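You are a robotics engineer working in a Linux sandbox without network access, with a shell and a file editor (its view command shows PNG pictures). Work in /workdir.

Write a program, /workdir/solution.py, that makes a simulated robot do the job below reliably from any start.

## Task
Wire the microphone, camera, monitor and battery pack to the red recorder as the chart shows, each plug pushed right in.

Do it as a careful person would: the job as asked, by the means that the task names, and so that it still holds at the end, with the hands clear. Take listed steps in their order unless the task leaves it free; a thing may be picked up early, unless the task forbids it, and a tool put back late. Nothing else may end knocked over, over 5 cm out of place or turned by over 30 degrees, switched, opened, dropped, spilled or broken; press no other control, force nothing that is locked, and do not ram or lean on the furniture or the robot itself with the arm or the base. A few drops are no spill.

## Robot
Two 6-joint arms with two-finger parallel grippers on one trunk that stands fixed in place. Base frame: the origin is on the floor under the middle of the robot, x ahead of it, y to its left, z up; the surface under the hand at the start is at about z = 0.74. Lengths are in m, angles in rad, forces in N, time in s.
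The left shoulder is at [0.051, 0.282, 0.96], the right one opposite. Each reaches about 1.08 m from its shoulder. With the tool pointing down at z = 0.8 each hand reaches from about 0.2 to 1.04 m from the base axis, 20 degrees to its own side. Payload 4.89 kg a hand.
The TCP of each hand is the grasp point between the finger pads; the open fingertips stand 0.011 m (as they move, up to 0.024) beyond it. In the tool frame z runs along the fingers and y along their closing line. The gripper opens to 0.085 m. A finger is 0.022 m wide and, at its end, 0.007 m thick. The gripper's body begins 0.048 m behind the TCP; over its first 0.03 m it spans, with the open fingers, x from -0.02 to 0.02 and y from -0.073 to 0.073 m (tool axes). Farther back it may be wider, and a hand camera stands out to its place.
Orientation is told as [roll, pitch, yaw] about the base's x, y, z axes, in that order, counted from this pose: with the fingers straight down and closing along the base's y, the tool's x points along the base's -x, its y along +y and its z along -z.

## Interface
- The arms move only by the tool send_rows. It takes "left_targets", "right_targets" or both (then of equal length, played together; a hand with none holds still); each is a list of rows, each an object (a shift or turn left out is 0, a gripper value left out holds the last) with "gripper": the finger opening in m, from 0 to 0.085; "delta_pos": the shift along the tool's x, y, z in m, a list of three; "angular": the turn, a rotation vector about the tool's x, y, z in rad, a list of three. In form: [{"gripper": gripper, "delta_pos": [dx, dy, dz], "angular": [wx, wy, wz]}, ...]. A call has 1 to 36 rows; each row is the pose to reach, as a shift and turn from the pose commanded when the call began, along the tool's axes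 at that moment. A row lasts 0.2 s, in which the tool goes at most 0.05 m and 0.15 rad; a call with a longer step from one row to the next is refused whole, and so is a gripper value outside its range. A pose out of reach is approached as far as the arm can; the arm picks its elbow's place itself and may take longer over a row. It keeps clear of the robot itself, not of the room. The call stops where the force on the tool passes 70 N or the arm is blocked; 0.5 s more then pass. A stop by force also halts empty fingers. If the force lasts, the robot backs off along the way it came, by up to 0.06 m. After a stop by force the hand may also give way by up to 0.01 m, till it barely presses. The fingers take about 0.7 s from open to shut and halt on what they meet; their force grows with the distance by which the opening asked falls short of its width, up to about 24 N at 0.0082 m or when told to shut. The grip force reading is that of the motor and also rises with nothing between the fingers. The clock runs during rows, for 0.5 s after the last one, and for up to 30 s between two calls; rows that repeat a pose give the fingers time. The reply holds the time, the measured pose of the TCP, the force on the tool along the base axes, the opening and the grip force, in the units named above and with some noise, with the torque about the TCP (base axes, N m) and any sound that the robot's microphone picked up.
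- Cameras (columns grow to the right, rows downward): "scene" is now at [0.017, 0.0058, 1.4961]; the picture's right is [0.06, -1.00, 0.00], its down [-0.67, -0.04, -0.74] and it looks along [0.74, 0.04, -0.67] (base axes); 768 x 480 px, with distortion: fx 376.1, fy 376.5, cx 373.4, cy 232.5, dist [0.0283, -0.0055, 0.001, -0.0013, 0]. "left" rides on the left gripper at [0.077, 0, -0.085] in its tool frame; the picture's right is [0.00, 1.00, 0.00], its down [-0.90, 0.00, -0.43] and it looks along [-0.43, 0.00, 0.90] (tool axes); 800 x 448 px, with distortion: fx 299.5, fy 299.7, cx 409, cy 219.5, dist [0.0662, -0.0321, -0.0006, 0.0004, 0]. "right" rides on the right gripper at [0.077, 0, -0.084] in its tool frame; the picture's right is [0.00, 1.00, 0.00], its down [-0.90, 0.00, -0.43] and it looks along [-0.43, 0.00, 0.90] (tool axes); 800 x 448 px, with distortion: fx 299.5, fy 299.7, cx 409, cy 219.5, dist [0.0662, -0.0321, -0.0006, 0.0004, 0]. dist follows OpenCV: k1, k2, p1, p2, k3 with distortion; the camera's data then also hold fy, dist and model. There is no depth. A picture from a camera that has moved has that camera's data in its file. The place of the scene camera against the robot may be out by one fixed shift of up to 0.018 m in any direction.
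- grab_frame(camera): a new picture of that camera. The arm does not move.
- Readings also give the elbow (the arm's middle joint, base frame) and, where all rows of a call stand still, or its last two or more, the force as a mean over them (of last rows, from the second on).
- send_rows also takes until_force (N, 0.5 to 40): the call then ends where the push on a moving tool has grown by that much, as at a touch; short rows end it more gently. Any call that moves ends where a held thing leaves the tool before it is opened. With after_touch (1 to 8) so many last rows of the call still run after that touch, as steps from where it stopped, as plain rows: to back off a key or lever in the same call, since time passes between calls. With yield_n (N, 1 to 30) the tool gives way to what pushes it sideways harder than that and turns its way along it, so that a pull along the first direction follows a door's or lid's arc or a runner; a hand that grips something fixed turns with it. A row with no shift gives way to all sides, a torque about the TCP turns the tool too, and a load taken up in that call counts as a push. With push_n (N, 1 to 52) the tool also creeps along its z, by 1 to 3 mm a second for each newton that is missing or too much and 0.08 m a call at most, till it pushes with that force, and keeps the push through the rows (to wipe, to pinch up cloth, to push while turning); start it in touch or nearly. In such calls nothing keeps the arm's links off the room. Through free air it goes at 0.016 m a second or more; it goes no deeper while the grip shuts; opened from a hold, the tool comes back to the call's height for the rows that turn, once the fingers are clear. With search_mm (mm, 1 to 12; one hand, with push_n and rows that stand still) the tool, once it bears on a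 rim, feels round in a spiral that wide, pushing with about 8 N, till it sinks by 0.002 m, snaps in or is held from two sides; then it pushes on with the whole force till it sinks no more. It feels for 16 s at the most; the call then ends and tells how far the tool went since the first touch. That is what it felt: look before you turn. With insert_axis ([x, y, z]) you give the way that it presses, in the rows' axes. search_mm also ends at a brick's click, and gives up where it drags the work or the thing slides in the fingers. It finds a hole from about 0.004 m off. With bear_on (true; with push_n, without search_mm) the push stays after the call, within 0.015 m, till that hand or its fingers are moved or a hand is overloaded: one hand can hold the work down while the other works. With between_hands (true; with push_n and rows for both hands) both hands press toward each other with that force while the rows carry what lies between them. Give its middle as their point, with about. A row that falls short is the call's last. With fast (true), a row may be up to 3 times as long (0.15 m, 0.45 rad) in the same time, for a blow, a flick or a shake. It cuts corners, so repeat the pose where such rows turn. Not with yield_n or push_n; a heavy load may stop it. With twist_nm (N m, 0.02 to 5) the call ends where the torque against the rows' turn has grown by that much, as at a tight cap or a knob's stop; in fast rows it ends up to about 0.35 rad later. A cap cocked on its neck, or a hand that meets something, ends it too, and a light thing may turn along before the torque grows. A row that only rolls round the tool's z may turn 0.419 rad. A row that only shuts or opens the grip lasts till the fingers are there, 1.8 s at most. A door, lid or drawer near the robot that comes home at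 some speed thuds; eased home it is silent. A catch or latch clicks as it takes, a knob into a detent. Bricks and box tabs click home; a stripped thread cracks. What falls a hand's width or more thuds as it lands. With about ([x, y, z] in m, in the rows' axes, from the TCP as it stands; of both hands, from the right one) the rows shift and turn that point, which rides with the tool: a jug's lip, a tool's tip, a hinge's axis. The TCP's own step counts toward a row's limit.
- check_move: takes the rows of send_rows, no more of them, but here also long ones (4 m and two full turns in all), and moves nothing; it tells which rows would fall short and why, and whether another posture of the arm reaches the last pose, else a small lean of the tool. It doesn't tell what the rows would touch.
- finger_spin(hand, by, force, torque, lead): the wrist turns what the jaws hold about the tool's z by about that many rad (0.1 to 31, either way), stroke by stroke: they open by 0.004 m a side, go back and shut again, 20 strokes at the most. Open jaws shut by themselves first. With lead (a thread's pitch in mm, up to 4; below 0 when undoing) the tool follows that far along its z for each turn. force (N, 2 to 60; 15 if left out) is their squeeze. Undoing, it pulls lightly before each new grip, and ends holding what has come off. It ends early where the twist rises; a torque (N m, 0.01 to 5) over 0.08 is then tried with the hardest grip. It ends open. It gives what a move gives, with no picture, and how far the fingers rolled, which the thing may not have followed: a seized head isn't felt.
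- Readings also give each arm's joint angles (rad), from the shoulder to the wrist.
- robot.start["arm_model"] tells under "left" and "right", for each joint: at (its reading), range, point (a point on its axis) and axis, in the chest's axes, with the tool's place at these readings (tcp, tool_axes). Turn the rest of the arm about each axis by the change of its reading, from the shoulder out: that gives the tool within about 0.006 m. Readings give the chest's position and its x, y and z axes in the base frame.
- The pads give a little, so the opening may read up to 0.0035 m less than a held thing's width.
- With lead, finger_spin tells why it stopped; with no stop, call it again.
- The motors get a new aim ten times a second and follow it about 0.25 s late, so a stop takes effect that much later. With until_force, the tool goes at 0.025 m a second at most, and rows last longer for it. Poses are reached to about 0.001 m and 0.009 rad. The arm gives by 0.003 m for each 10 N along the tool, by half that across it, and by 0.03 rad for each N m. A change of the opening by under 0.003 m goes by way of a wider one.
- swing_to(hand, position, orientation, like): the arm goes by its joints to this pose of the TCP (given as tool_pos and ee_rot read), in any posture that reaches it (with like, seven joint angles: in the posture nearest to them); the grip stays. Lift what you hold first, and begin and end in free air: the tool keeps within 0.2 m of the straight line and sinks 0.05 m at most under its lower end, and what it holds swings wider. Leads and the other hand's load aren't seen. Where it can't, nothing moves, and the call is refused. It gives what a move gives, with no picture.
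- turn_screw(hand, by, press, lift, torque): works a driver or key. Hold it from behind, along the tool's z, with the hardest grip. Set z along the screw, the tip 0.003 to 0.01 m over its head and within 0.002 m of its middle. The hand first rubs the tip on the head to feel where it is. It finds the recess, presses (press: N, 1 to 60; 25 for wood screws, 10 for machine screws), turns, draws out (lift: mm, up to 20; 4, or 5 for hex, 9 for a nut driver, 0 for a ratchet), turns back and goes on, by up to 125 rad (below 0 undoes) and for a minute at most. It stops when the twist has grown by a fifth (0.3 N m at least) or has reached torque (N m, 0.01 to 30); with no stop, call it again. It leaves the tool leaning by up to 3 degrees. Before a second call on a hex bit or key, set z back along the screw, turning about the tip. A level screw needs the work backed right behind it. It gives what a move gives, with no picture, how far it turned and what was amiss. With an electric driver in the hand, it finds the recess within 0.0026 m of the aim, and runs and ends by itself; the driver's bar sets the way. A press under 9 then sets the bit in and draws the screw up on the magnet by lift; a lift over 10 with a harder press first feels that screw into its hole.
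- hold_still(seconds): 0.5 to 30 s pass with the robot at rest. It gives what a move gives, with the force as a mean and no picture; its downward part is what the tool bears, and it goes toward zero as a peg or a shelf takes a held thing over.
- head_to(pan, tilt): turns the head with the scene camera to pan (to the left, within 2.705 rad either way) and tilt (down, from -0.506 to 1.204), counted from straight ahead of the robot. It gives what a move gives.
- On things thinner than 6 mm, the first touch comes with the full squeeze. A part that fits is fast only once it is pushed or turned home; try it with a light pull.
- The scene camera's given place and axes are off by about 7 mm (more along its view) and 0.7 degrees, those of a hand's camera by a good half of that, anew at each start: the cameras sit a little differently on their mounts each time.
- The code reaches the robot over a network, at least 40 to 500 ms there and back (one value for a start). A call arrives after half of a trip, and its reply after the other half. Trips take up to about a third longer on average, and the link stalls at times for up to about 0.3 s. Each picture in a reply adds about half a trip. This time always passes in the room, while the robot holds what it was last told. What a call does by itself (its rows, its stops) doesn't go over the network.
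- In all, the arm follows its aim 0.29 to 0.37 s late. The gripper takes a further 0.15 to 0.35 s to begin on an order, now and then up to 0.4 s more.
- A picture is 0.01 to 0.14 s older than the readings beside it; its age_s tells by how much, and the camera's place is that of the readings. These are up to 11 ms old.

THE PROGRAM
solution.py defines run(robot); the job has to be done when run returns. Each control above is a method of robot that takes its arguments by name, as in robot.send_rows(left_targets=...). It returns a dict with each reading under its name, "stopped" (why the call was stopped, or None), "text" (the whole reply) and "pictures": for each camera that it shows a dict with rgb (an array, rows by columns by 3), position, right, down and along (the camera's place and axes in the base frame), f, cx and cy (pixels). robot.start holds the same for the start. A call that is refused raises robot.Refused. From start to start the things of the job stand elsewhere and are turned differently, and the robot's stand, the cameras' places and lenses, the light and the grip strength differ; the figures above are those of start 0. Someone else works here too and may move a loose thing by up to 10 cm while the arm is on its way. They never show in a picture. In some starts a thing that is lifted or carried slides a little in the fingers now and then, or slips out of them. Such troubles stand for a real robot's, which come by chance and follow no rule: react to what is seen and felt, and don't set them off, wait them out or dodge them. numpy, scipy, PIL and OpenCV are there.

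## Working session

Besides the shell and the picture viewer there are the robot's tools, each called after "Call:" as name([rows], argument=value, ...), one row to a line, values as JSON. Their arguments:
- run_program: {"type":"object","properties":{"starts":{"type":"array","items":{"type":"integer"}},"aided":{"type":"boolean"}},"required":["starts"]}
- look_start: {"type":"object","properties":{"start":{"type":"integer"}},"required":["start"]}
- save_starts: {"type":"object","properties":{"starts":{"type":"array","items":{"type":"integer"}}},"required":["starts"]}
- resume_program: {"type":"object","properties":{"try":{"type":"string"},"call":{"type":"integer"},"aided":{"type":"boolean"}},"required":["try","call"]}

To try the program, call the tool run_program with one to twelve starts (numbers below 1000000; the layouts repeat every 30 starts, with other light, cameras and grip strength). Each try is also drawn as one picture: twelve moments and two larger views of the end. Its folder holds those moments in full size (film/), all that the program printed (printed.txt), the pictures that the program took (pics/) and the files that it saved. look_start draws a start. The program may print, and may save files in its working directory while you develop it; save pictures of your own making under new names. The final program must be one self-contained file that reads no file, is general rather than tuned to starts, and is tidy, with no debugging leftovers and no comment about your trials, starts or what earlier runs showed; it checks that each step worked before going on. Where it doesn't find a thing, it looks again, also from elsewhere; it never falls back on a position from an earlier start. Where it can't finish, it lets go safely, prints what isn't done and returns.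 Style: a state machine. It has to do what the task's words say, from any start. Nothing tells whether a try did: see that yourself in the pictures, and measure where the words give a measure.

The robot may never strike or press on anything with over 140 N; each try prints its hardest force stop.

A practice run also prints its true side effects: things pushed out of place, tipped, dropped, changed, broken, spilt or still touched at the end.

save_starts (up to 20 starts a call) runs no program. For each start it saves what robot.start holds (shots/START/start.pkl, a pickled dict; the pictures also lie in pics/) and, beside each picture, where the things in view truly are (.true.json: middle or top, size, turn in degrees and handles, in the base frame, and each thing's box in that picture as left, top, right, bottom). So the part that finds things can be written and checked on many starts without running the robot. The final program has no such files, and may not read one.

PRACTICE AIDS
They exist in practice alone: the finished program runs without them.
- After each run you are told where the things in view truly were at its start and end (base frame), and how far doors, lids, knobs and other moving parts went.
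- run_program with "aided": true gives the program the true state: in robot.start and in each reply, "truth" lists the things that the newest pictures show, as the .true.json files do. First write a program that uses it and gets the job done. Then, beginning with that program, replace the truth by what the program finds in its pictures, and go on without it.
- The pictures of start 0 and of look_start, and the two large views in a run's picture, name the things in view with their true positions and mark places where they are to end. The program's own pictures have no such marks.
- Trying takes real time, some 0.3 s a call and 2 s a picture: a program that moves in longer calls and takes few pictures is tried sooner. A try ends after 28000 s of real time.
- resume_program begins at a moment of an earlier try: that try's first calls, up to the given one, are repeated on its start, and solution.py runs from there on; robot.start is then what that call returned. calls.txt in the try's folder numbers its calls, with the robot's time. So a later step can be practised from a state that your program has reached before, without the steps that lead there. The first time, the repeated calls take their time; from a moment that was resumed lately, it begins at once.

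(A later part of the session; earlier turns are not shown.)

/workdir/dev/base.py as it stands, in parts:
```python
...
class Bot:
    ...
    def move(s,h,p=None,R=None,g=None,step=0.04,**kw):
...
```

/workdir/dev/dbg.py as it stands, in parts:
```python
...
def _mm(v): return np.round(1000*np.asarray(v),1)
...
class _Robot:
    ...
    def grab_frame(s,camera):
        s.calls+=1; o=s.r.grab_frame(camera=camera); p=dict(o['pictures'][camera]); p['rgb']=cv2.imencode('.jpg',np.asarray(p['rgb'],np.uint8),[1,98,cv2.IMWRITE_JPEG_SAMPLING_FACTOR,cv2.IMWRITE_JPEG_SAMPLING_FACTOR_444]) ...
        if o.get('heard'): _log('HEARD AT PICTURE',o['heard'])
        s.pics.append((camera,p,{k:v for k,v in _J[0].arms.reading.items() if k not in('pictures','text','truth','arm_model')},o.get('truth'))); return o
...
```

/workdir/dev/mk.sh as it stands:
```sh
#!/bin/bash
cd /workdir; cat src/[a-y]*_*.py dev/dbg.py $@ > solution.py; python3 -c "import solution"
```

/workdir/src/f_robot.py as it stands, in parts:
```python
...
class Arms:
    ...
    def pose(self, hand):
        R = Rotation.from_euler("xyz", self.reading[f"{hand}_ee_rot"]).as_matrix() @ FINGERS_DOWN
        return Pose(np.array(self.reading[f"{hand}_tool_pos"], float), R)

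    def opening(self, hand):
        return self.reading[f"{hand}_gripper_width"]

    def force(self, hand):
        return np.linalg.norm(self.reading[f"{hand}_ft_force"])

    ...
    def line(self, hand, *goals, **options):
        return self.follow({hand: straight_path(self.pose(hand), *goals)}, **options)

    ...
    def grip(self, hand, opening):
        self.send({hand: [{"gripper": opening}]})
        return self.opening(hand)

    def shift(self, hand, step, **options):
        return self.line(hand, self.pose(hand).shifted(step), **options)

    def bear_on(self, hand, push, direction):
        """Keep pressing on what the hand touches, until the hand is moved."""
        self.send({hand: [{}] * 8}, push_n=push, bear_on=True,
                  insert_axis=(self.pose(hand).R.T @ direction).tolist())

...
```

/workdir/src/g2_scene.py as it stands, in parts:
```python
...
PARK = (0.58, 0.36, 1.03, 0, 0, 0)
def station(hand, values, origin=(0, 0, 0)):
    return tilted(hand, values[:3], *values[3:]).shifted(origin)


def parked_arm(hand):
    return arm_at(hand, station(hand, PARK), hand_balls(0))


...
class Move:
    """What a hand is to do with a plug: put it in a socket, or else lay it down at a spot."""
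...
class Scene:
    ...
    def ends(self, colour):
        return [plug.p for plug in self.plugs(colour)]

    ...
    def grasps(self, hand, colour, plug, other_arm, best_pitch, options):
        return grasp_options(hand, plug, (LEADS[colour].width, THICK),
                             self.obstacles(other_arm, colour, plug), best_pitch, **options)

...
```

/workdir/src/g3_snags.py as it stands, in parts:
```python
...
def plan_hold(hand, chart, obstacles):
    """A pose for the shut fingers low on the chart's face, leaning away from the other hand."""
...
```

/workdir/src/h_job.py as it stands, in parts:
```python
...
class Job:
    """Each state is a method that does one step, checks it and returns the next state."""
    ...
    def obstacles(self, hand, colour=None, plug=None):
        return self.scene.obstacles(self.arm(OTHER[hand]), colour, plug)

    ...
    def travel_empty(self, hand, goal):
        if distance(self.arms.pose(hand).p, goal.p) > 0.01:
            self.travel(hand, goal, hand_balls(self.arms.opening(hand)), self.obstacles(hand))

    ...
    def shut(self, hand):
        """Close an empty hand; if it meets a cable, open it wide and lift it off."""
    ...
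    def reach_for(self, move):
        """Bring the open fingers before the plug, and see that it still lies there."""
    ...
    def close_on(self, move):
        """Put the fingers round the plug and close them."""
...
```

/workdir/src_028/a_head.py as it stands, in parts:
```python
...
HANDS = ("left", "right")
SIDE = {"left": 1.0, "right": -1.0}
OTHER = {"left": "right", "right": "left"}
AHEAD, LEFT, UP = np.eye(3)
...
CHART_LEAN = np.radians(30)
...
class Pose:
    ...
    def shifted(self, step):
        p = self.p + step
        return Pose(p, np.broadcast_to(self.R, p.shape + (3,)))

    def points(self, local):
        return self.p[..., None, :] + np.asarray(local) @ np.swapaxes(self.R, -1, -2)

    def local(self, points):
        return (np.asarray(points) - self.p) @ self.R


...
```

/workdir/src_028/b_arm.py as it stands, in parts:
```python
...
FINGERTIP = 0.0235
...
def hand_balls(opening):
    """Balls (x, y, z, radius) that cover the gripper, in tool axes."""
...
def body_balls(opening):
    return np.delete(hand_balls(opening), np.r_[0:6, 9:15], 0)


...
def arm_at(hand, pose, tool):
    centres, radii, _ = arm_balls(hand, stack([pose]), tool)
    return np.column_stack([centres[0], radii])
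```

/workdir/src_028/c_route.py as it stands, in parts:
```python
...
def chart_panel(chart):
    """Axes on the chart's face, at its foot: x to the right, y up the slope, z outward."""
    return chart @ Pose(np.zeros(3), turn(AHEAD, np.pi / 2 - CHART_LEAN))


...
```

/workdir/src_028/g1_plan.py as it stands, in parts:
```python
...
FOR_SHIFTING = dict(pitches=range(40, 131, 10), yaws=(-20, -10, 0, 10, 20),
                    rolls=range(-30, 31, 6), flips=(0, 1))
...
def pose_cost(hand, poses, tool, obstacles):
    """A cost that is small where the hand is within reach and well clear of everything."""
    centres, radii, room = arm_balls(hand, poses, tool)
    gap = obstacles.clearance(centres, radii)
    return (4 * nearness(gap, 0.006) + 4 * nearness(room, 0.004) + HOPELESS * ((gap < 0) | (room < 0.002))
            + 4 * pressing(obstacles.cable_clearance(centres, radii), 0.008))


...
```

View /workdir/view/a.png

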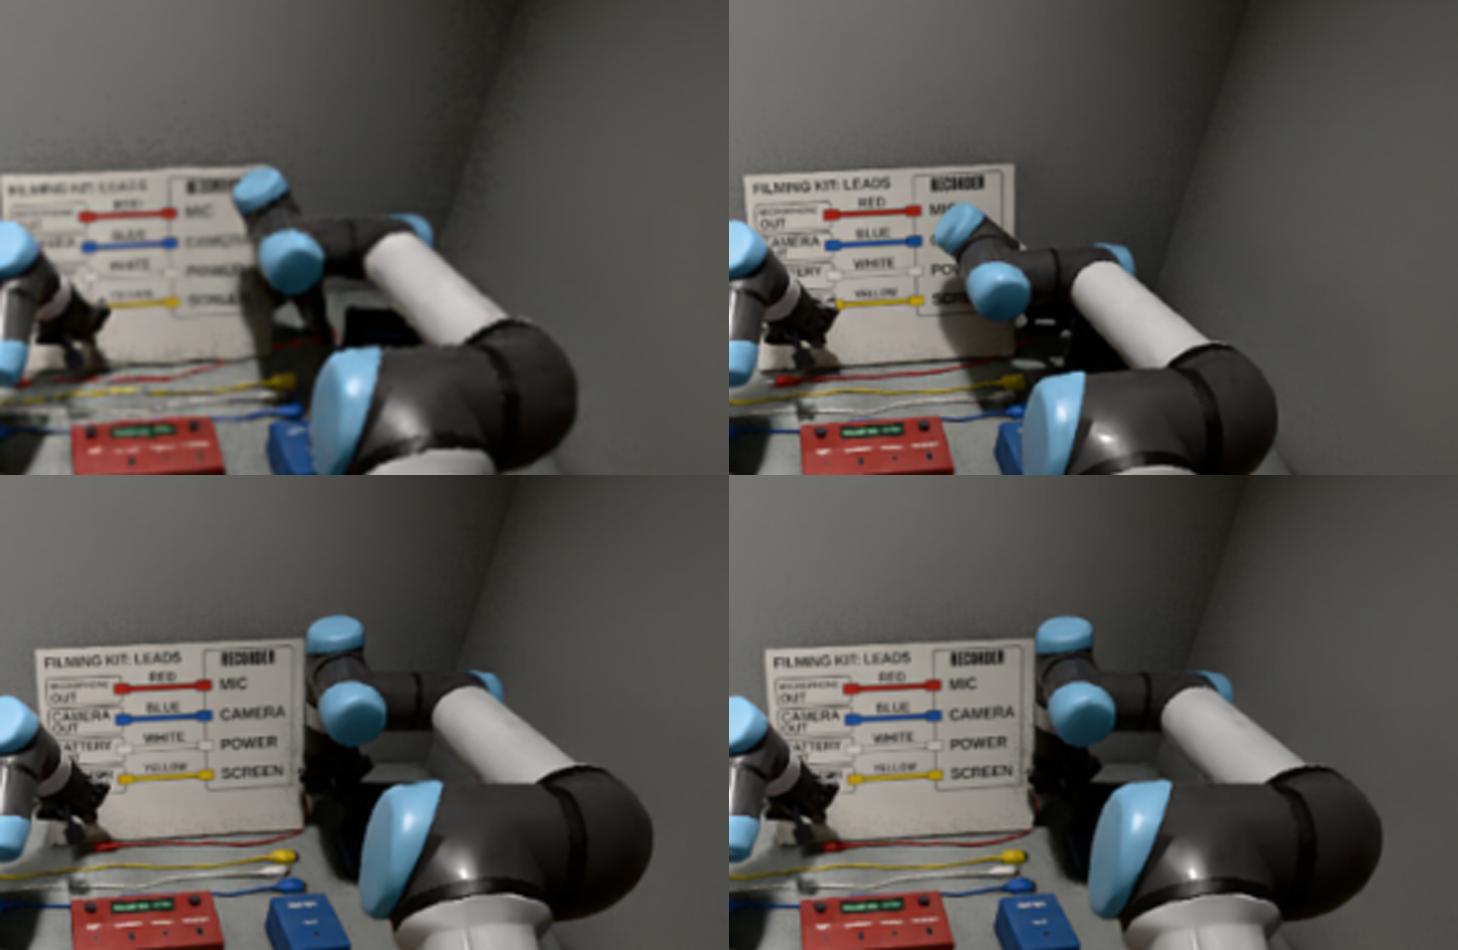

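```bash
cd /workdir && cat > dev/x9.py <<'E'
STROKE=0.11
def xpull(self):
    arms,snag,chart,scene=self.arms,self.snag,self.scene.room.chart,self.scene
    if min(snag.entries.values())>0.14: hand=max(HANDS,key=lambda h:-chart.local(snag.ends[h].p)[1])
    else: hand=max(snag.entries,key=snag.entries.get)
    other=OTHER[hand]; plug=snag.ends[hand]; u,a,z=chart.local(plug.p); out=-SIDE[hand]*chart.R[:,0]
    self.travel_empty(other,station(other,PARK))
    hold=plan_hold(other,chart,scene.obstacles(parked_arm(hand))); arm=arm_at(other,hold,hand_balls(0))
    G=scene.grasps(hand,'red',plug,arm,90,FOR_SHIFTING); obs=scene.obstacles(arm,'red')
    cost=G.cost+sum(pose_cost(hand,G.tool.shifted((d-abs(u))*out+0.012*AHEAD+0.003*UP),body_balls(0.016),obs) for d in (0.245,0.30,0.245+STROKE))
    k=np.argmin(cost); move=Move(hand,'red',plug,G[k],cost[k])
    print(hand,_mm(list(snag.entries.values())),'cost',round(move.cost),'pitch',round(np.degrees(np.arccos(move.grasp.held.R[2,2]))),'roll',round(np.degrees(move.grasp.roll)))
    if cost[k]>80: raise _Abort
    self.reach_for(move); self.close_on(move); arms.shift(hand,0.001*UP); T0=arms.pose(hand)
    along=hold.R[:,2]; self.travel_empty(other,hold.shifted(-0.04*along)); self.shut(other)
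    arms.line(other,hold.shifted(0.02*along),until_force=6); arms.bear_on(other,30,-chart_panel(chart).R[:,2])
    back=-chart_panel(chart).local(arms.pose(other).points([(0,0,FINGERTIP)])[0])[2]/np.cos(CHART_LEAN)+0.004
    print('chart back',_mm(back),'hold',round(arms.force(other)))
    def tell():
        o=arms.robot.r.grab_frame(camera='scene'); T=o.get('truth',[])
        cv2.imwrite(f's{arms.robot.calls}.jpg',np.asarray(o['pictures']['scene']['rgb'],np.uint8)[...,::-1])
        T=T+arms.robot.r.grab_frame(camera=other).get('truth',[])
        D={(t['name'][-5:],*_mm(chart.local(t['centre'])).round().astype(int).tolist()) for t in T if t['name'] in('red plug','red lead','wiring chart')}
        print('|',sorted(D))
        return [d[1]/1000 for d in D if d[0]=='chart']
    at=lambda d,h=0:T0.shifted((d-abs(u))*out+np.clip(back,0,0.012)*AHEAD+h*UP)
    start=abs(u); free=0
    for stroke in range(5):
        F=[]
        for d in np.linspace(start,0.245+STROKE,5)[1:]:
            st=arms.line(hand,at(d,0.002),until_force=22); F.append(arms.force(hand))
            print(f'{F[-1]:.0f}/{arms.force(other):.0f}{"!" if st else ""}',end=' ')
            if st or F[-1]>30 or arms.opening(hand)<0.003: break
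        print('w',round(1000*arms.opening(hand),1),end=' '); c=tell()
        if c and abs(c[0])>0.012 or arms.force(other)<15: print('chart moved'); break
        free+=max(F)<2.5
        if free==2: break
        arms.line(hand,arms.pose(hand).shifted(-0.003*out-0.001*UP)); arms.grip(hand,0.02); start=0.245
        arms.line(hand,at(start,0.002),until_force=6); arms.grip(hand,0.011); arms.shift(hand,-0.008*UP,until_force=3)
        print('   regrip',round(1000*arms.grip(hand,0),1),end=' ')
        if arms.opening(hand)<0.002: arms.robot.grab_frame(hand); break
    raise _Abort
Job.draw_nearer=xpull
E
dev/mk.sh dev/x9.py
```

```text
(no output)
```

Call:
run_program(starts=[193,207,196,182,189,197,201,199], aided=true)

```text
start 193: the program ran to its end; ended at 130 s after 76 calls; force stops 1, the hardest at 70 N; side effects: red lead b is still touched; filming chart is still touched; picture: runs/031_start193/film.png
truly, at the start (base frame, m): red lead middle [1.046, -0.013, 0.744]; red plug middle [1.038, 0.247, 0.746], turned 2.0 degrees; red plug middle [1.056, -0.272, 0.746], turned 0.0 degrees; blue lead middle [0.874, -0.011, 0.743]; blue plug middle [0.85, 0.21, 0.746], turned 6.0 degrees; blue plug middle [0.898, -0.233, 0.746], turned 6.0 degrees; white lead middle [0.947, 0.033, 0.743]; white plug middle [0.94, 0.261, 0.746], turned 2.0 degrees; white plug middle [0.953, -0.195, 0.746], turned 2.0 degrees; yellow lead middle [0.99, -0.015, 0.743]; yellow plug middle [0.99, 0.242, 0.746], turned 0.0 degrees; yellow plug middle [0.99, -0.272, 0.746], turned 0.0 degrees; camera middle [0.76, 0.21, 0.781], turned -91.0 degrees; battery pack middle [0.795, -0.27, 0.771], turned -108.0 degrees; microphone middle [0.864, 0.361, 0.82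], turned -72.0 degrees; monitor middle [0.844, -0.468, 0.795], turned -86.0 degrees
truly, at the end (base frame, m): red lead middle [1.048, -0.033, 0.744]; red plug middle [1.038, 0.225, 0.746], turned 0.0 degrees; red plug middle [1.073, -0.29, 0.748], turned 10.0 degrees; blue lead middle [0.874, -0.011, 0.743]; blue plug middle [0.898, -0.233, 0.746], turned 6.0 degrees; white lead middle [0.947, 0.033, 0.743]; white plug middle [0.94, 0.261, 0.746], turned 2.0 degrees; white plug middle [0.953, -0.195, 0.746], turned 2.0 degrees; yellow lead middle [0.99, -0.015, 0.743]; yellow plug middle [0.99, 0.242, 0.746], turned 0.0 degrees; yellow plug middle [0.99, -0.272, 0.746], turned 0.0 degrees; wiring chart middle [1.154, -0.021, 0.873], turned -90.0 degrees; battery pack middle [0.795, -0.27, 0.771], turned -108.0 degrees; monitor middle [0.844, -0.468, 0.795], turned -86.0 degrees; camera middle [0.76, 0.21, 0.781], turned -91.0 degrees; microphone middle [0.864, 0.361, 0.82], turned -72.0 degrees
right [-67. 210.] cost 18 pitch 80 roll 24
xpull: the red plug is not in the fingers
right [-67. 210.] cost 19 pitch 90 roll 30
chart back 8.5 hold 32
16/32 1/5! w 13.3 | [(' lead', 20, 3, 4), (' plug', -238, -8, 6), (' plug', 277, 29, 8), ('chart', 8, 109, 133)]
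chart moved
plugged 0 setbacks 1 calls 74 [] real 326s cpu 25s

start 207: the program ran to its end; ended at 80 s after 40 calls; force stops 0; side effects: red lead b is still touched; filming chart is still touched; picture: runs/031_start207/film.png
truly, at the start (base frame, m): red lead middle [0.951, -0.01, 0.744]; red plug middle [0.938, 0.249, 0.746], turned 3.0 degrees; red plug middle [0.964, -0.269, 0.746], turned 2.0 degrees; blue lead middle [0.82, -0.025, 0.743]; blue plug middle [0.82, 0.197, 0.746], turned 0.0 degrees; blue plug middle [0.82, -0.247, 0.746], turned 0.0 degrees; white lead middle [0.855, -0.005, 0.743]; white plug middle [0.855, 0.223, 0.746], turned 0.0 degrees; white plug middle [0.855, -0.233, 0.746], turned 0.0 degrees; yellow lead middle [0.887, -0.02, 0.743]; yellow plug middle [0.888, 0.238, 0.746], turned 0.0 degrees; yellow plug middle [0.888, -0.277, 0.746], turned 0.0 degrees; battery pack middle [0.735, -0.25, 0.771], turned -92.0 degrees; camera middle [0.719, 0.267, 0.781], turned -64.0 degrees; monitor middle [0.865, -0.399, 0.795], turned -57.0 degrees; recorder middle [0.739, -0.023, 0.767], turned -92.0 degrees
truly, at the end (base frame, m): red lead middle [0.953, -0.112, 0.748]; red plug middle [0.928, 0.122, 0.746], turned -1.0 degrees; red plug middle [0.966, -0.345, 0.752], turned -17.0 degrees; blue lead middle [0.82, -0.025, 0.743]; blue plug middle [0.82, 0.197, 0.746], turned 0.0 degrees; blue plug middle [0.82, -0.247, 0.746], turned 0.0 degrees; white lead middle [0.855, -0.005, 0.743]; white plug middle [0.855, 0.223, 0.746], turned 0.0 degrees; white plug middle [0.855, -0.233, 0.746], turned 0.0 degrees; yellow lead middle [0.887, -0.02, 0.743]; yellow plug middle [0.888, 0.238, 0.746], turned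 0.0 degrees; yellow plug middle [0.888, -0.277, 0.746], turned 0.0 degrees; monitor middle [0.865, -0.399, 0.795], turned -57.0 degrees; wiring chart middle [1.054, -0.059, 0.873], turned -90.0 degrees; recorder middle [0.739, -0.023, 0.767], turned -92.0 degrees; battery pack middle [0.735, -0.25, 0.771], turned -92.0 degrees
right [-14. 210.] cost 14 pitch 80 roll 12
chart back 3.8 hold 32
17/30 27/32 31/33 w 13.1 | [(' lead', 98, 8, 8), (' plug', -136, -18, 6), (' plug', 331, 23, 12), (' plug', 331, 24, 12), ('chart', 44, 109, 133)]
chart moved
plugged 0 setbacks 0 calls 38 [] real 210s cpu 12s

start 196: the program ran to its end; ended at 36 s after 21 calls; force stops 0; side effects: none; picture: runs/031_start196/film.png
truly, at the start (base frame, m): red lead middle [0.958, -0.021, 0.745]; red plug middle [0.938, 0.237, 0.746], turned 4.0 degrees; red plug middle [0.979, -0.278, 0.746], turned 5.0 degrees; blue lead middle [0.798, 0.002, 0.743]; blue plug middle [0.782, 0.224, 0.746], turned 4.0 degrees; blue plug middle [0.814, -0.22, 0.746], turned 4.0 degrees; white lead middle [0.84, -0.011, 0.743]; white plug middle [0.829, 0.217, 0.746], turned 3.0 degrees; white plug middle [0.85, -0.238, 0.746], turned 3.0 degrees; yellow lead middle [0.89, -0.015, 0.743]; yellow plug middle [0.89, 0.242, 0.746], turned 0.0 degrees; yellow plug middle [0.89, -0.272, 0.746], turned 0.0 degrees; camera middle [0.677, 0.193, 0.781], turned -104.0 degrees; microphone middle [0.804, 0.353, 0.82], turned -93.0 degrees; battery pack middle [0.711, -0.233, 0.771], turned -69.0 degrees; thumb nut middle [0.715, 0.48, 0.753], turned -90.0 degrees
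truly, at the end (base frame, m): red lead middle [0.958, -0.021, 0.745]; red plug middle [0.938, 0.237, 0.746], turned 4.0 degrees; red plug middle [0.979, -0.278, 0.746], turned 5.0 degrees; blue lead middle [0.798, 0.002, 0.743]; blue plug middle [0.782, 0.224, 0.746], turned 4.0 degrees; blue plug middle [0.814, -0.22, 0.746], turned 4.0 degrees; white lead middle [0.84, -0.011, 0.743]; white plug middle [0.829, 0.217, 0.746], turned 3.0 degrees; white plug middle [0.85, -0.238, 0.746], turned 3.0 degrees; yellow lead middle [0.89, -0.015, 0.743]; yellow plug middle [0.89, 0.242, 0.746], turned 0.0 degrees; yellow plug middle [0.89, -0.272, 0.746], turned 0.0 degrees; battery pack middle [0.711, -0.233, 0.771], turned -69.0 degrees; camera middle [0.677, 0.193, 0.781], turned -104.0 degrees; thumb nut middle [0.715, 0.48, 0.753], turned -90.0 degrees; monitor middle [0.882, -0.39, 0.795], turned -84.0 degrees
right [ -6. 210.] cost 248 pitch 80 roll 24
plugged 0 setbacks 0 calls 21 [] real 137s cpu 11s

start 182: the program ran to its end; ended at 70 s after 44 calls; force stops 0; side effects: filming chart is still touched; picture: runs/031_start182/film.png
truly, at the start (base frame, m): red lead middle [0.969, -0.114, 0.745]; red plug middle [0.942, 0.143, 0.746], turned -1.0 degrees; red plug middle [0.993, -0.373, 0.746], turned 5.0 degrees; blue lead middle [0.814, -0.131, 0.743]; blue plug middle [0.817, 0.092, 0.746], turned -1.0 degrees; blue plug middle [0.81, -0.353, 0.746], turned -1.0 degrees; white lead middle [0.855, -0.105, 0.743]; white plug middle [0.855, 0.123, 0.746], turned 0.0 degrees; white plug middle [0.855, -0.333, 0.746], turned 0.0 degrees; yellow lead middle [0.887, -0.13, 0.743]; yellow plug middle [0.889, 0.128, 0.746], turned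 0.0 degrees; yellow plug middle [0.887, -0.387, 0.746], turned 0.0 degrees; camera middle [0.706, 0.127, 0.781], turned -115.0 degrees; microphone middle [0.86, 0.257, 0.82], turned -98.0 degrees; thumb nut middle [0.715, 0.38, 0.753], turned -90.0 degrees; battery pack middle [0.727, -0.373, 0.771], turned -85.0 degrees
truly, at the end (base frame, m): red lead middle [0.975, -0.114, 0.745]; red plug middle [0.953, 0.143, 0.746], turned -8.0 degrees; red plug middle [0.994, -0.373, 0.746], turned 2.0 degrees; blue lead middle [0.814, -0.131, 0.743]; blue plug middle [0.817, 0.092, 0.746], turned -1.0 degrees; blue plug middle [0.81, -0.353, 0.746], turned -1.0 degrees; white lead middle [0.855, -0.105, 0.743]; white plug middle [0.855, 0.123, 0.746], turned 0.0 degrees; white plug middle [0.855, -0.333, 0.746], turned 0.0 degrees; yellow lead middle [0.887, -0.13, 0.743]; yellow plug middle [0.889, 0.128, 0.746], turned 0.0 degrees; yellow plug middle [0.887, -0.387, 0.746], turned 0.0 degrees; wiring chart middle [1.054, -0.114, 0.873], turned -90.0 degrees; microphone middle [0.86, 0.257, 0.82], turned -98.0 degrees; camera middle [0.706, 0.127, 0.781], turned -115.0 degrees; recorder middle [0.736, -0.125, 0.767], turned -87.0 degrees
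left [155. 210.] cost 34 pitch 60 roll -30
chart back 2.5 hold 6
1/2! w 0.0 | [(' lead', -1, 28, 5), (' plug', -258, 8, 6), (' plug', 258, 45, 6), ('chart', 0, 107, 133)]
chart moved
plugged 0 setbacks 0 calls 42 [] real 185s cpu 12s

start 189: the program ran to its end; ended at 42 s after 21 calls; force stops 0; side effects: none; picture: runs/031_start189/film.png
truly, at the start (base frame, m): red lead middle [0.959, -0.006, 0.746]; red plug middle [0.941, 0.254, 0.746], turned 4.0 degrees; red plug middle [0.974, -0.266, 0.747], turned 4.0 degrees; blue lead middle [0.82, 0.034, 0.743]; blue plug middle [0.822, 0.256, 0.746], turned 0.0 degrees; blue plug middle [0.818, -0.189, 0.746], turned -1.0 degrees; white lead middle [0.855, -0.005, 0.743]; white plug middle [0.855, 0.223, 0.746], turned 0.0 degrees; white plug middle [0.855, -0.233, 0.746], turned 0.0 degrees; yellow lead middle [0.89, -0.015, 0.743]; yellow plug middle [0.89, 0.242, 0.746], turned 0.0 degrees; yellow plug middle [0.89, -0.272, 0.746], turned 0.0 degrees; camera middle [0.679, 0.236, 0.781], turned -112.0 degrees; battery pack middle [0.682, -0.198, 0.771], turned -98.0 degrees; monitor middle [0.877, -0.387, 0.795], turned -81.0 degrees; thumb nut middle [0.715, 0.48, 0.753], turned -90.0 degrees
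truly, at the end (base frame, m): red lead middle [0.959, -0.006, 0.746]; red plug middle [0.941, 0.254, 0.746], turned 4.0 degrees; red plug middle [0.974, -0.266, 0.747], turned 4.0 degrees; blue lead middle [0.82, 0.034, 0.743]; blue plug middle [0.822, 0.256, 0.746], turned 0.0 degrees; blue plug middle [0.818, -0.189, 0.746], turned -1.0 degrees; white lead middle [0.855, -0.005, 0.743]; white plug middle [0.855, 0.223, 0.746], turned 0.0 degrees; white plug middle [0.855, -0.233, 0.746], turned 0.0 degrees; yellow lead middle [0.89, -0.015, 0.743]; yellow plug middle [0.89, 0.242, 0.746], turned 0.0 degrees; yellow plug middle [0.89, -0.272, 0.746], turned 0.0 degrees; camera middle [0.679, 0.236, 0.781], turned -112.0 degrees; thumb nut middle [0.715, 0.48, 0.753], turned -90.0 degrees; microphone middle [0.865, 0.351, 0.82], turned -103.0 degrees; white spacer middle [0.78, 0.48, 0.757], turned -90.0 degrees
left [210. 210.] cost 152 pitch 60 roll -30
plugged 0 setbacks 0 calls 21 [] real 140s cpu 12s

start 197: the program ran to its end; ended at 74 s after 44 calls; force stops 1, the hardest at 70 N; side effects: filming chart is still touched; picture: runs/031_start197/film.png
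truly, at the start (base frame, m): red lead middle [1.017, -0.058, 0.746]; red plug middle [1.012, 0.203, 0.746], turned 1.0 degrees; red plug middle [1.02, -0.319, 0.746], turned 1.0 degrees; blue lead middle [0.87, -0.075, 0.743]; blue plug middle [0.87, 0.147, 0.746], turned 0.0 degrees; blue plug middle [0.87, -0.297, 0.746], turned 0.0 degrees; white lead middle [0.905, -0.055, 0.743]; white plug middle [0.905, 0.173, 0.746], turned 0.0 degrees; white plug middle [0.905, -0.283, 0.746], turned 0.0 degrees; yellow lead middle [0.94, -0.065, 0.743]; yellow plug middle [0.94, 0.192, 0.746], turned 0.0 degrees; yellow plug middle [0.94, -0.322, 0.746], turned 0.0 degrees; battery pack middle [0.727, -0.31, 0.771], turned -114.0 degrees; camera middle [0.768, 0.24, 0.781], turned -100.0 degrees; monitor middle [0.912, -0.438, 0.795], turned -75.0 degrees; recorder middle [0.772, -0.056, 0.767], turned -85.0 degrees
truly, at the end (base frame, m): red lead middle [1.024, -0.048, 0.747]; red plug middle [1.031, 0.212, 0.747], turned -8.0 degrees; blue lead middle [0.87, -0.075, 0.743]; blue plug middle [0.87, 0.147, 0.746], turned 0.0 degrees; blue plug middle [0.87, -0.297, 0.746], turned 0.0 degrees; white lead middle [0.905, -0.055, 0.743]; white plug middle [0.905, 0.173, 0.746], turned 0.0 degrees; white plug middle [0.905, -0.283, 0.746], turned 0.0 degrees; yellow lead middle [0.94, -0.065, 0.743]; yellow plug middle [0.94, 0.192, 0.746], turned 0.0 degrees; yellow plug middle [0.94, -0.322, 0.746], turned 0.0 degrees; wiring chart middle [1.104, -0.054, 0.873], turned -90.0 degrees; microphone middle [0.935, 0.316, 0.82], turned -72.0 degrees; camera middle [0.768, 0.24, 0.781], turned -100.0 degrees; recorder middle [0.772, -0.056, 0.767], turned -85.0 degrees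; ribbed beech board middle [0.82, 0.46, 0.748], turned -90.0 degrees
left [210. 210.] cost 32 pitch 60 roll -30
chart back 4.8 hold 31
17/30 0/8! w 0.2 | [(' lead', -17, 28, 7), (' plug', -277, 34, 7), ('chart', -11, 108, 133)]
chart moved
plugged 0 setbacks 0 calls 42 [] real 215s cpu 13s

start 201: the program ran to its end; ended at 64 s after 35 calls; force stops 1, the hardest at 70 N; side effects: red lead a is still touched; filming chart is still touched; picture: runs/031_start201/film.png
truly, at the start (base frame, m): red lead middle [0.964, -0.017, 0.746]; red plug middle [0.954, 0.243, 0.746], turned 1.0 degrees; red plug middle [0.971, -0.277, 0.748], turned 1.0 degrees; blue lead middle [0.818, -0.008, 0.743]; blue plug middle [0.82, 0.215, 0.746], turned -1.0 degrees; blue plug middle [0.815, -0.23, 0.746], turned -1.0 degrees; white lead middle [0.855, -0.005, 0.743]; white plug middle [0.855, 0.223, 0.746], turned 0.0 degrees; white plug middle [0.855, -0.233, 0.746], turned 0.0 degrees; yellow lead middle [0.892, -0.022, 0.743]; yellow plug middle [0.893, 0.235, 0.746], turned 0.0 degrees; yellow plug middle [0.893, -0.28, 0.746], turned 0.0 degrees; battery pack middle [0.673, -0.25, 0.771], turned -78.0 degrees; camera middle [0.708, 0.187, 0.781], turned -54.0 degrees; monitor middle [0.878, -0.402, 0.795], turned -111.0 degrees; microphone middle [0.815, 0.351, 0.82], turned -115.0 degrees
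truly, at the end (base frame, m): red lead middle [0.972, 0.002, 0.747]; red plug middle [0.959, 0.263, 0.75], turned 1.0 degrees; red plug middle [0.977, -0.258, 0.746], turned 1.0 degrees; blue lead middle [0.818, -0.008, 0.743]; blue plug middle [0.82, 0.215, 0.746], turned -1.0 degrees; blue plug middle [0.815, -0.23, 0.746], turned -1.0 degrees; white lead middle [0.855, -0.005, 0.743]; white plug middle [0.855, 0.223, 0.746], turned 0.0 degrees; white plug middle [0.855, -0.233, 0.746], turned 0.0 degrees; yellow lead middle [0.892, -0.022, 0.743]; yellow plug middle [0.893, 0.235, 0.746], turned 0.0 degrees; yellow plug middle [0.893, -0.28, 0.746], turned 0.0 degrees; wiring chart middle [1.054, 0.001, 0.873], turned -90.0 degrees; microphone middle [0.815, 0.351, 0.82], turned -115.0 degrees; camera middle [0.708, 0.187, 0.781], turned -54.0 degrees; recorder middle [0.716, -0.015, 0.767], turned -87.0 degrees
left [210. 210.] cost 3 pitch 90 roll -6
chart back 5.7 hold 30
3/5! w 12.5 | [(' lead', -17, 27, 7), (' plug', -278, 15, 10), (' plug', 243, 32, 6), ('chart', -16, 109, 133)]
chart moved
plugged 0 setbacks 0 calls 33 [] real 185s cpu 12s

start 199: the program ran to its end; ended at 63 s after 37 calls; force stops 0; side effects: red lead b is still touched; filming chart is still touched; picture: runs/031_start199/film.png
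truly, at the start (base frame, m): red lead middle [0.958, -0.067, 0.745]; red plug middle [0.966, 0.193, 0.746], turned -1.0 degrees; red plug middle [0.951, -0.326, 0.748], turned -4.0 degrees; blue lead middle [0.812, -0.066, 0.743]; blue plug middle [0.809, 0.157, 0.746], turned 1.0 degrees; blue plug middle [0.815, -0.288, 0.746], turned 1.0 degrees; white lead middle [0.857, -0.074, 0.743]; white plug middle [0.857, 0.154, 0.746], turned 0.0 degrees; white plug middle [0.856, -0.302, 0.746], turned 0.0 degrees; yellow lead middle [0.89, -0.065, 0.743]; yellow plug middle [0.89, 0.192, 0.746], turned 0.0 degrees; yellow plug middle [0.89, -0.322, 0.746], turned 0.0 degrees; battery pack middle [0.677, -0.272, 0.771], turned -63.0 degrees; camera middle [0.713, 0.182, 0.781], turned -77.0 degrees; monitor middle [0.841, -0.429, 0.795], turned -92.0 degrees; recorder middle [0.717, -0.078, 0.767], turned -104.0 degrees
truly, at the end (base frame, m): red lead middle [0.968, -0.131, 0.747]; red plug middle [0.966, 0.128, 0.747], turned -5.0 degrees; red plug middle [0.955, -0.381, 0.75], turned -23.0 degrees; blue lead middle [0.812, -0.066, 0.743]; blue plug middle [0.809, 0.157, 0.746], turned 1.0 degrees; blue plug middle [0.815, -0.288, 0.746], turned 1.0 degrees; white lead middle [0.857, -0.074, 0.743]; white plug middle [0.857, 0.154, 0.746], turned 0.0 degrees; white plug middle [0.856, -0.302, 0.746], turned 0.0 degrees; yellow lead middle [0.89, -0.065, 0.743]; yellow plug middle [0.89, 0.192, 0.746], turned 0.0 degrees; yellow plug middle [0.89, -0.322, 0.746], turned 0.0 degrees; monitor middle [0.84, -0.431, 0.795], turned -92.0 degrees; wiring chart middle [1.054, -0.109, 0.873], turned -90.0 degrees; recorder middle [0.717, -0.078, 0.767], turned -104.0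 degrees; battery pack middle [0.677, -0.272, 0.771], turned -63.0 degrees
right [210. 210.] cost 11 pitch 90 roll 0
chart back 5.0 hold 31
20/31 27/33 11/33! w 13.2 | [(' lead', 65, 23, 7), (' plug', -194, 19, 7), (' plug', 315, 12, 9), (' plug', 315, 12, 10), ('chart', 42, 109, 133)]
chart moved
plugged 0 setbacks 0 calls 35 [] real 216s cpu 12s
```

```bash
cd /workdir; for s in 201 197 193 182 199; do echo "== $s"; grep -E '^[0-9]+ t' runs/031_start$s/log.txt | tail -5 | cut -c1-190; done; for s in 182 201; do echo "== 029 $s"; grep -B4 -E 'passed its limit' runs/029_start$s/log.txt | cut -c1-170; done
```

```text
== 201
29 t52 l n1  p[950.8 239.1 767.2] F[ 0.1  0.8 -0.9] o1 T0.04 w0.0134   
30 t56 r n13  p[939.  -95.2 831.3] F[ 0.   0.  -0.3] o1 T0.04 w0.0000   
31 t58 r n2 until=6 p[956.3 -81.1 799.1] F[-1.1  0.5  1.3] o1 T0.04 w0.0000  stopped in row 2 (right hand): the force on the tool changed by as much as was asked; the comma 
32 t61 r n8 push_=30 bear_=True p[959.5 -79.9 799.1] F[-26.4  -0.6  13.9] o2 T0.24 w0.0000   
33 t64 l n1 until=22 p[957.5 259.3 768.7] F[ 0.2 -2.7 -0.8] o5 T0.05 w0.0125  stopped in row 1 (right hand): the force on the tool passed its limit at 70 N (the readings are 
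== 197
38 t65 r n14  p[ 990.7 -144.8  830.7] F[0.1 0.3 0.3] o6 T0.02 w0.0000   
39 t68 r n2 until=6 p[1006.3 -130.8  802.8] F[ 0.4 -0.2 -0.4] o2 T0.04 w0.0000  stopped in row 2 (right hand): the force on the tool changed by as much as was asked; the comma 
40 t70 r n8 push_=30 bear_=True p[1011.  -131.2  801.7] F[-29.1  -3.3  10.7] o1 T0.30 w0.0000   
41 t72 l n1 until=22 p[1006.   207.9  773.9] F[ -0.9 -16.8   1.6] o30 T0.40 w0.0137   
42 t74 l n1 until=22 p[1007.3  225.1  774.8] F[ 0.4  0.2 -0.1] o8 T0.02 w0.0002  stopped in row 1 (right hand): the force on the tool passed its limit at 70 N (the readings are 
== 193
70 t122 l n15  p[1026.3  119.6  827.9] F[-0.5  0.2  0.5] o2 T0.06 w0.0000   
71 t124 l n2 until=6 p[1050.7  115.3  800.7] F[-0.4 -0.6 -1. ] o1 T0.05 w0.0000  stopped in row 2 (left hand): the force on the tool changed by as much as was asked; the comman 
72 t127 l n8 push_=30 bear_=True p[1057.9  112.1  797.8] F[-30.4  -0.7   8.5] o2 T0.17 w0.0000   
73 t129 r n1 until=22 p[1059.7 -283.8  771.8] F[-1.  16.2  0. ] o32 T0.35 w0.0136   
74 t130 r n1 until=22 p[1059.8 -289.   771.3] F[0.3 0.8 0.4] o5 T0.02 w0.0133  stopped in row 1 (left hand): the force on the tool passed its limit at 70 N (the readings are  
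== 182
38 t61 l n1  p[933.3 130.7 771.9] F[ 1.  -0.1  3.2] o1 T0.14 w0.0146   
39 t65 r n12  p[ 941.9 -193.8  830.4] F[ 0.2 -0.4 -0.3] o3 T0.02 w0.0003   
40 t68 r n2 until=6 p[ 959.6 -180.8  801.7] F[-0.3  0.   0.6] o2 T0.02 w0.0003  stopped in row 2 (right hand): the force on the tool changed by as much as was asked; the comma 
41 t69 r n8 push_=30 bear_=True p[ 960.5 -181.1  801.4] F[-4.9 -0.8  4. ] o2 T0.07 w0.0003  stopped in row 4 (left hand): the held thing left the tool 
42 t70 l n1 until=22 p[932.8 135.9 775.1] F[-0.1  0.5  0.3] o2 T0.04 w0.0000  stopped in row 1 (left hand): the held thing left the tool 
== 199
31 t54 l n2 until=6 p[955.7   1.9 806.9] F[ 0.1 -0.2  0.1] o1 T0.02 w0.0000  stopped in row 2 (left hand): the force on the tool changed by as much as was asked; the comman 
32 t57 l n8 push_=30 bear_=True p[962.7   1.9 804.6] F[-27.7   6.4  11.7] o1 T0.20 w0.0000   
33 t59 r n1 until=22 p[ 955.7 -336.6  768.9] F[ 0.8 20.4 -0.8] o31 T0.37 w0.0132   
34 t61 r n1 until=22 p[ 955.9 -366.1  769.7] F[ 3.1 26.9 -0.4] o33 T0.55 w0.0132   
35 t63 r n1 until=22 p[ 954.7 -381.2  768.1] F[ 0.4 11.1 -0.7] o33 T0.26 w0.0132  stopped in row 1 (right hand): the force on the tool changed by as much as was asked; the comma 
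== 029 182
36 t70 r n12  p[ 915.6 -333.3  782.8] F[ 3.3 -0.6 -3.1] o7 T0.06 w0.0132   
37 t72 r n6  p[ 914.1 -316.   783.6] F[ 0.4 -4.7 -1.3] o7 T0.20 w0.0132   
38 t75 r n6  p[ 899.  -296.4  793.2] F[-2.  -7.6 -2.2] o8 T0.31 w0.0132   
39 t76 r n3  p[ 879.4 -276.8  797.6] F[ -1.  -27.5  -7.8] o32 T0.59 w0.0132   
40 t78 r n3  p[ 866.8 -253.5  806. ] F[ 0.6  1.  -0.5] o1 T0.03 w0.0000 THUD stopped in row 3 (left hand): the force on the tool passed its limit at 70 N (the readings ar
TROUBLE a move was stopped: stopped in row 3 (left hand): the force on the tool passed its limit at 70 N (the readings are from after the stop); the commanded pose is now
== 029 201
64 t136 l n11  p[911.9 203.6 780.5] F[ 2.1 -1.5 -3.2] o6 T0.09 w0.0131   
65 t138 l n6  p[908.  184.3 783.2] F[ 2.2  1.9 -2.9] o7 T0.06 w0.0131   
66 t140 l n6  p[898.6 163.  790.9] F[ 2.7  3.4 -2.9] o9 T0.08 w0.0131   
67 t141 l n3  p[878.1 143.4 797.9] F[ 0.3 15.6 -5.3] o21 T0.48 w0.0131   
68 t143 l n3  p[868.5 133.4 800.7] F[ 3.2  1.6 -2.7] o9 T0.05 w0.0131  stopped in row 3 (right hand): the force on the tool passed its limit at 70 N (the readings are 
TROUBLE a move was stopped: stopped in row 3 (right hand): the force on the tool passed its limit at 70 N (the readings are from after the stop); the commanded pose is no
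--
191 t411 l n3  p[856.4 122.3 787.1] F[ 3.6  0.6 -0.6] o7 T0.07 w0.0136   
192 t413 l n3  p[838.6  99.1 795.8] F[ 2.7  2.6 -2.6] o8 T0.07 w0.0133   
193 t415 l n3  p[823.9  71.6 804.9] F[ 1.1  5.2 -3.4] o12 T0.14 w0.0133   
194 t416 l n3  p[807.7  45.8 814. ] F[ 6.3 15.6 -8.3] o33 T0.39 w0.0133   
195 t418 l n3  p[793.   23.2 819.1] F[0.5 1.2 0. ] o2 T0.06 w0.0133  stopped in row 3 (right hand): the force on the tool passed its limit at 70 N (the readings are 
TROUBLE a move was stopped: stopped in row 3 (right hand): the force on the tool passed its limit at 70 N (the readings are from after the stop); the commanded pose is no
```

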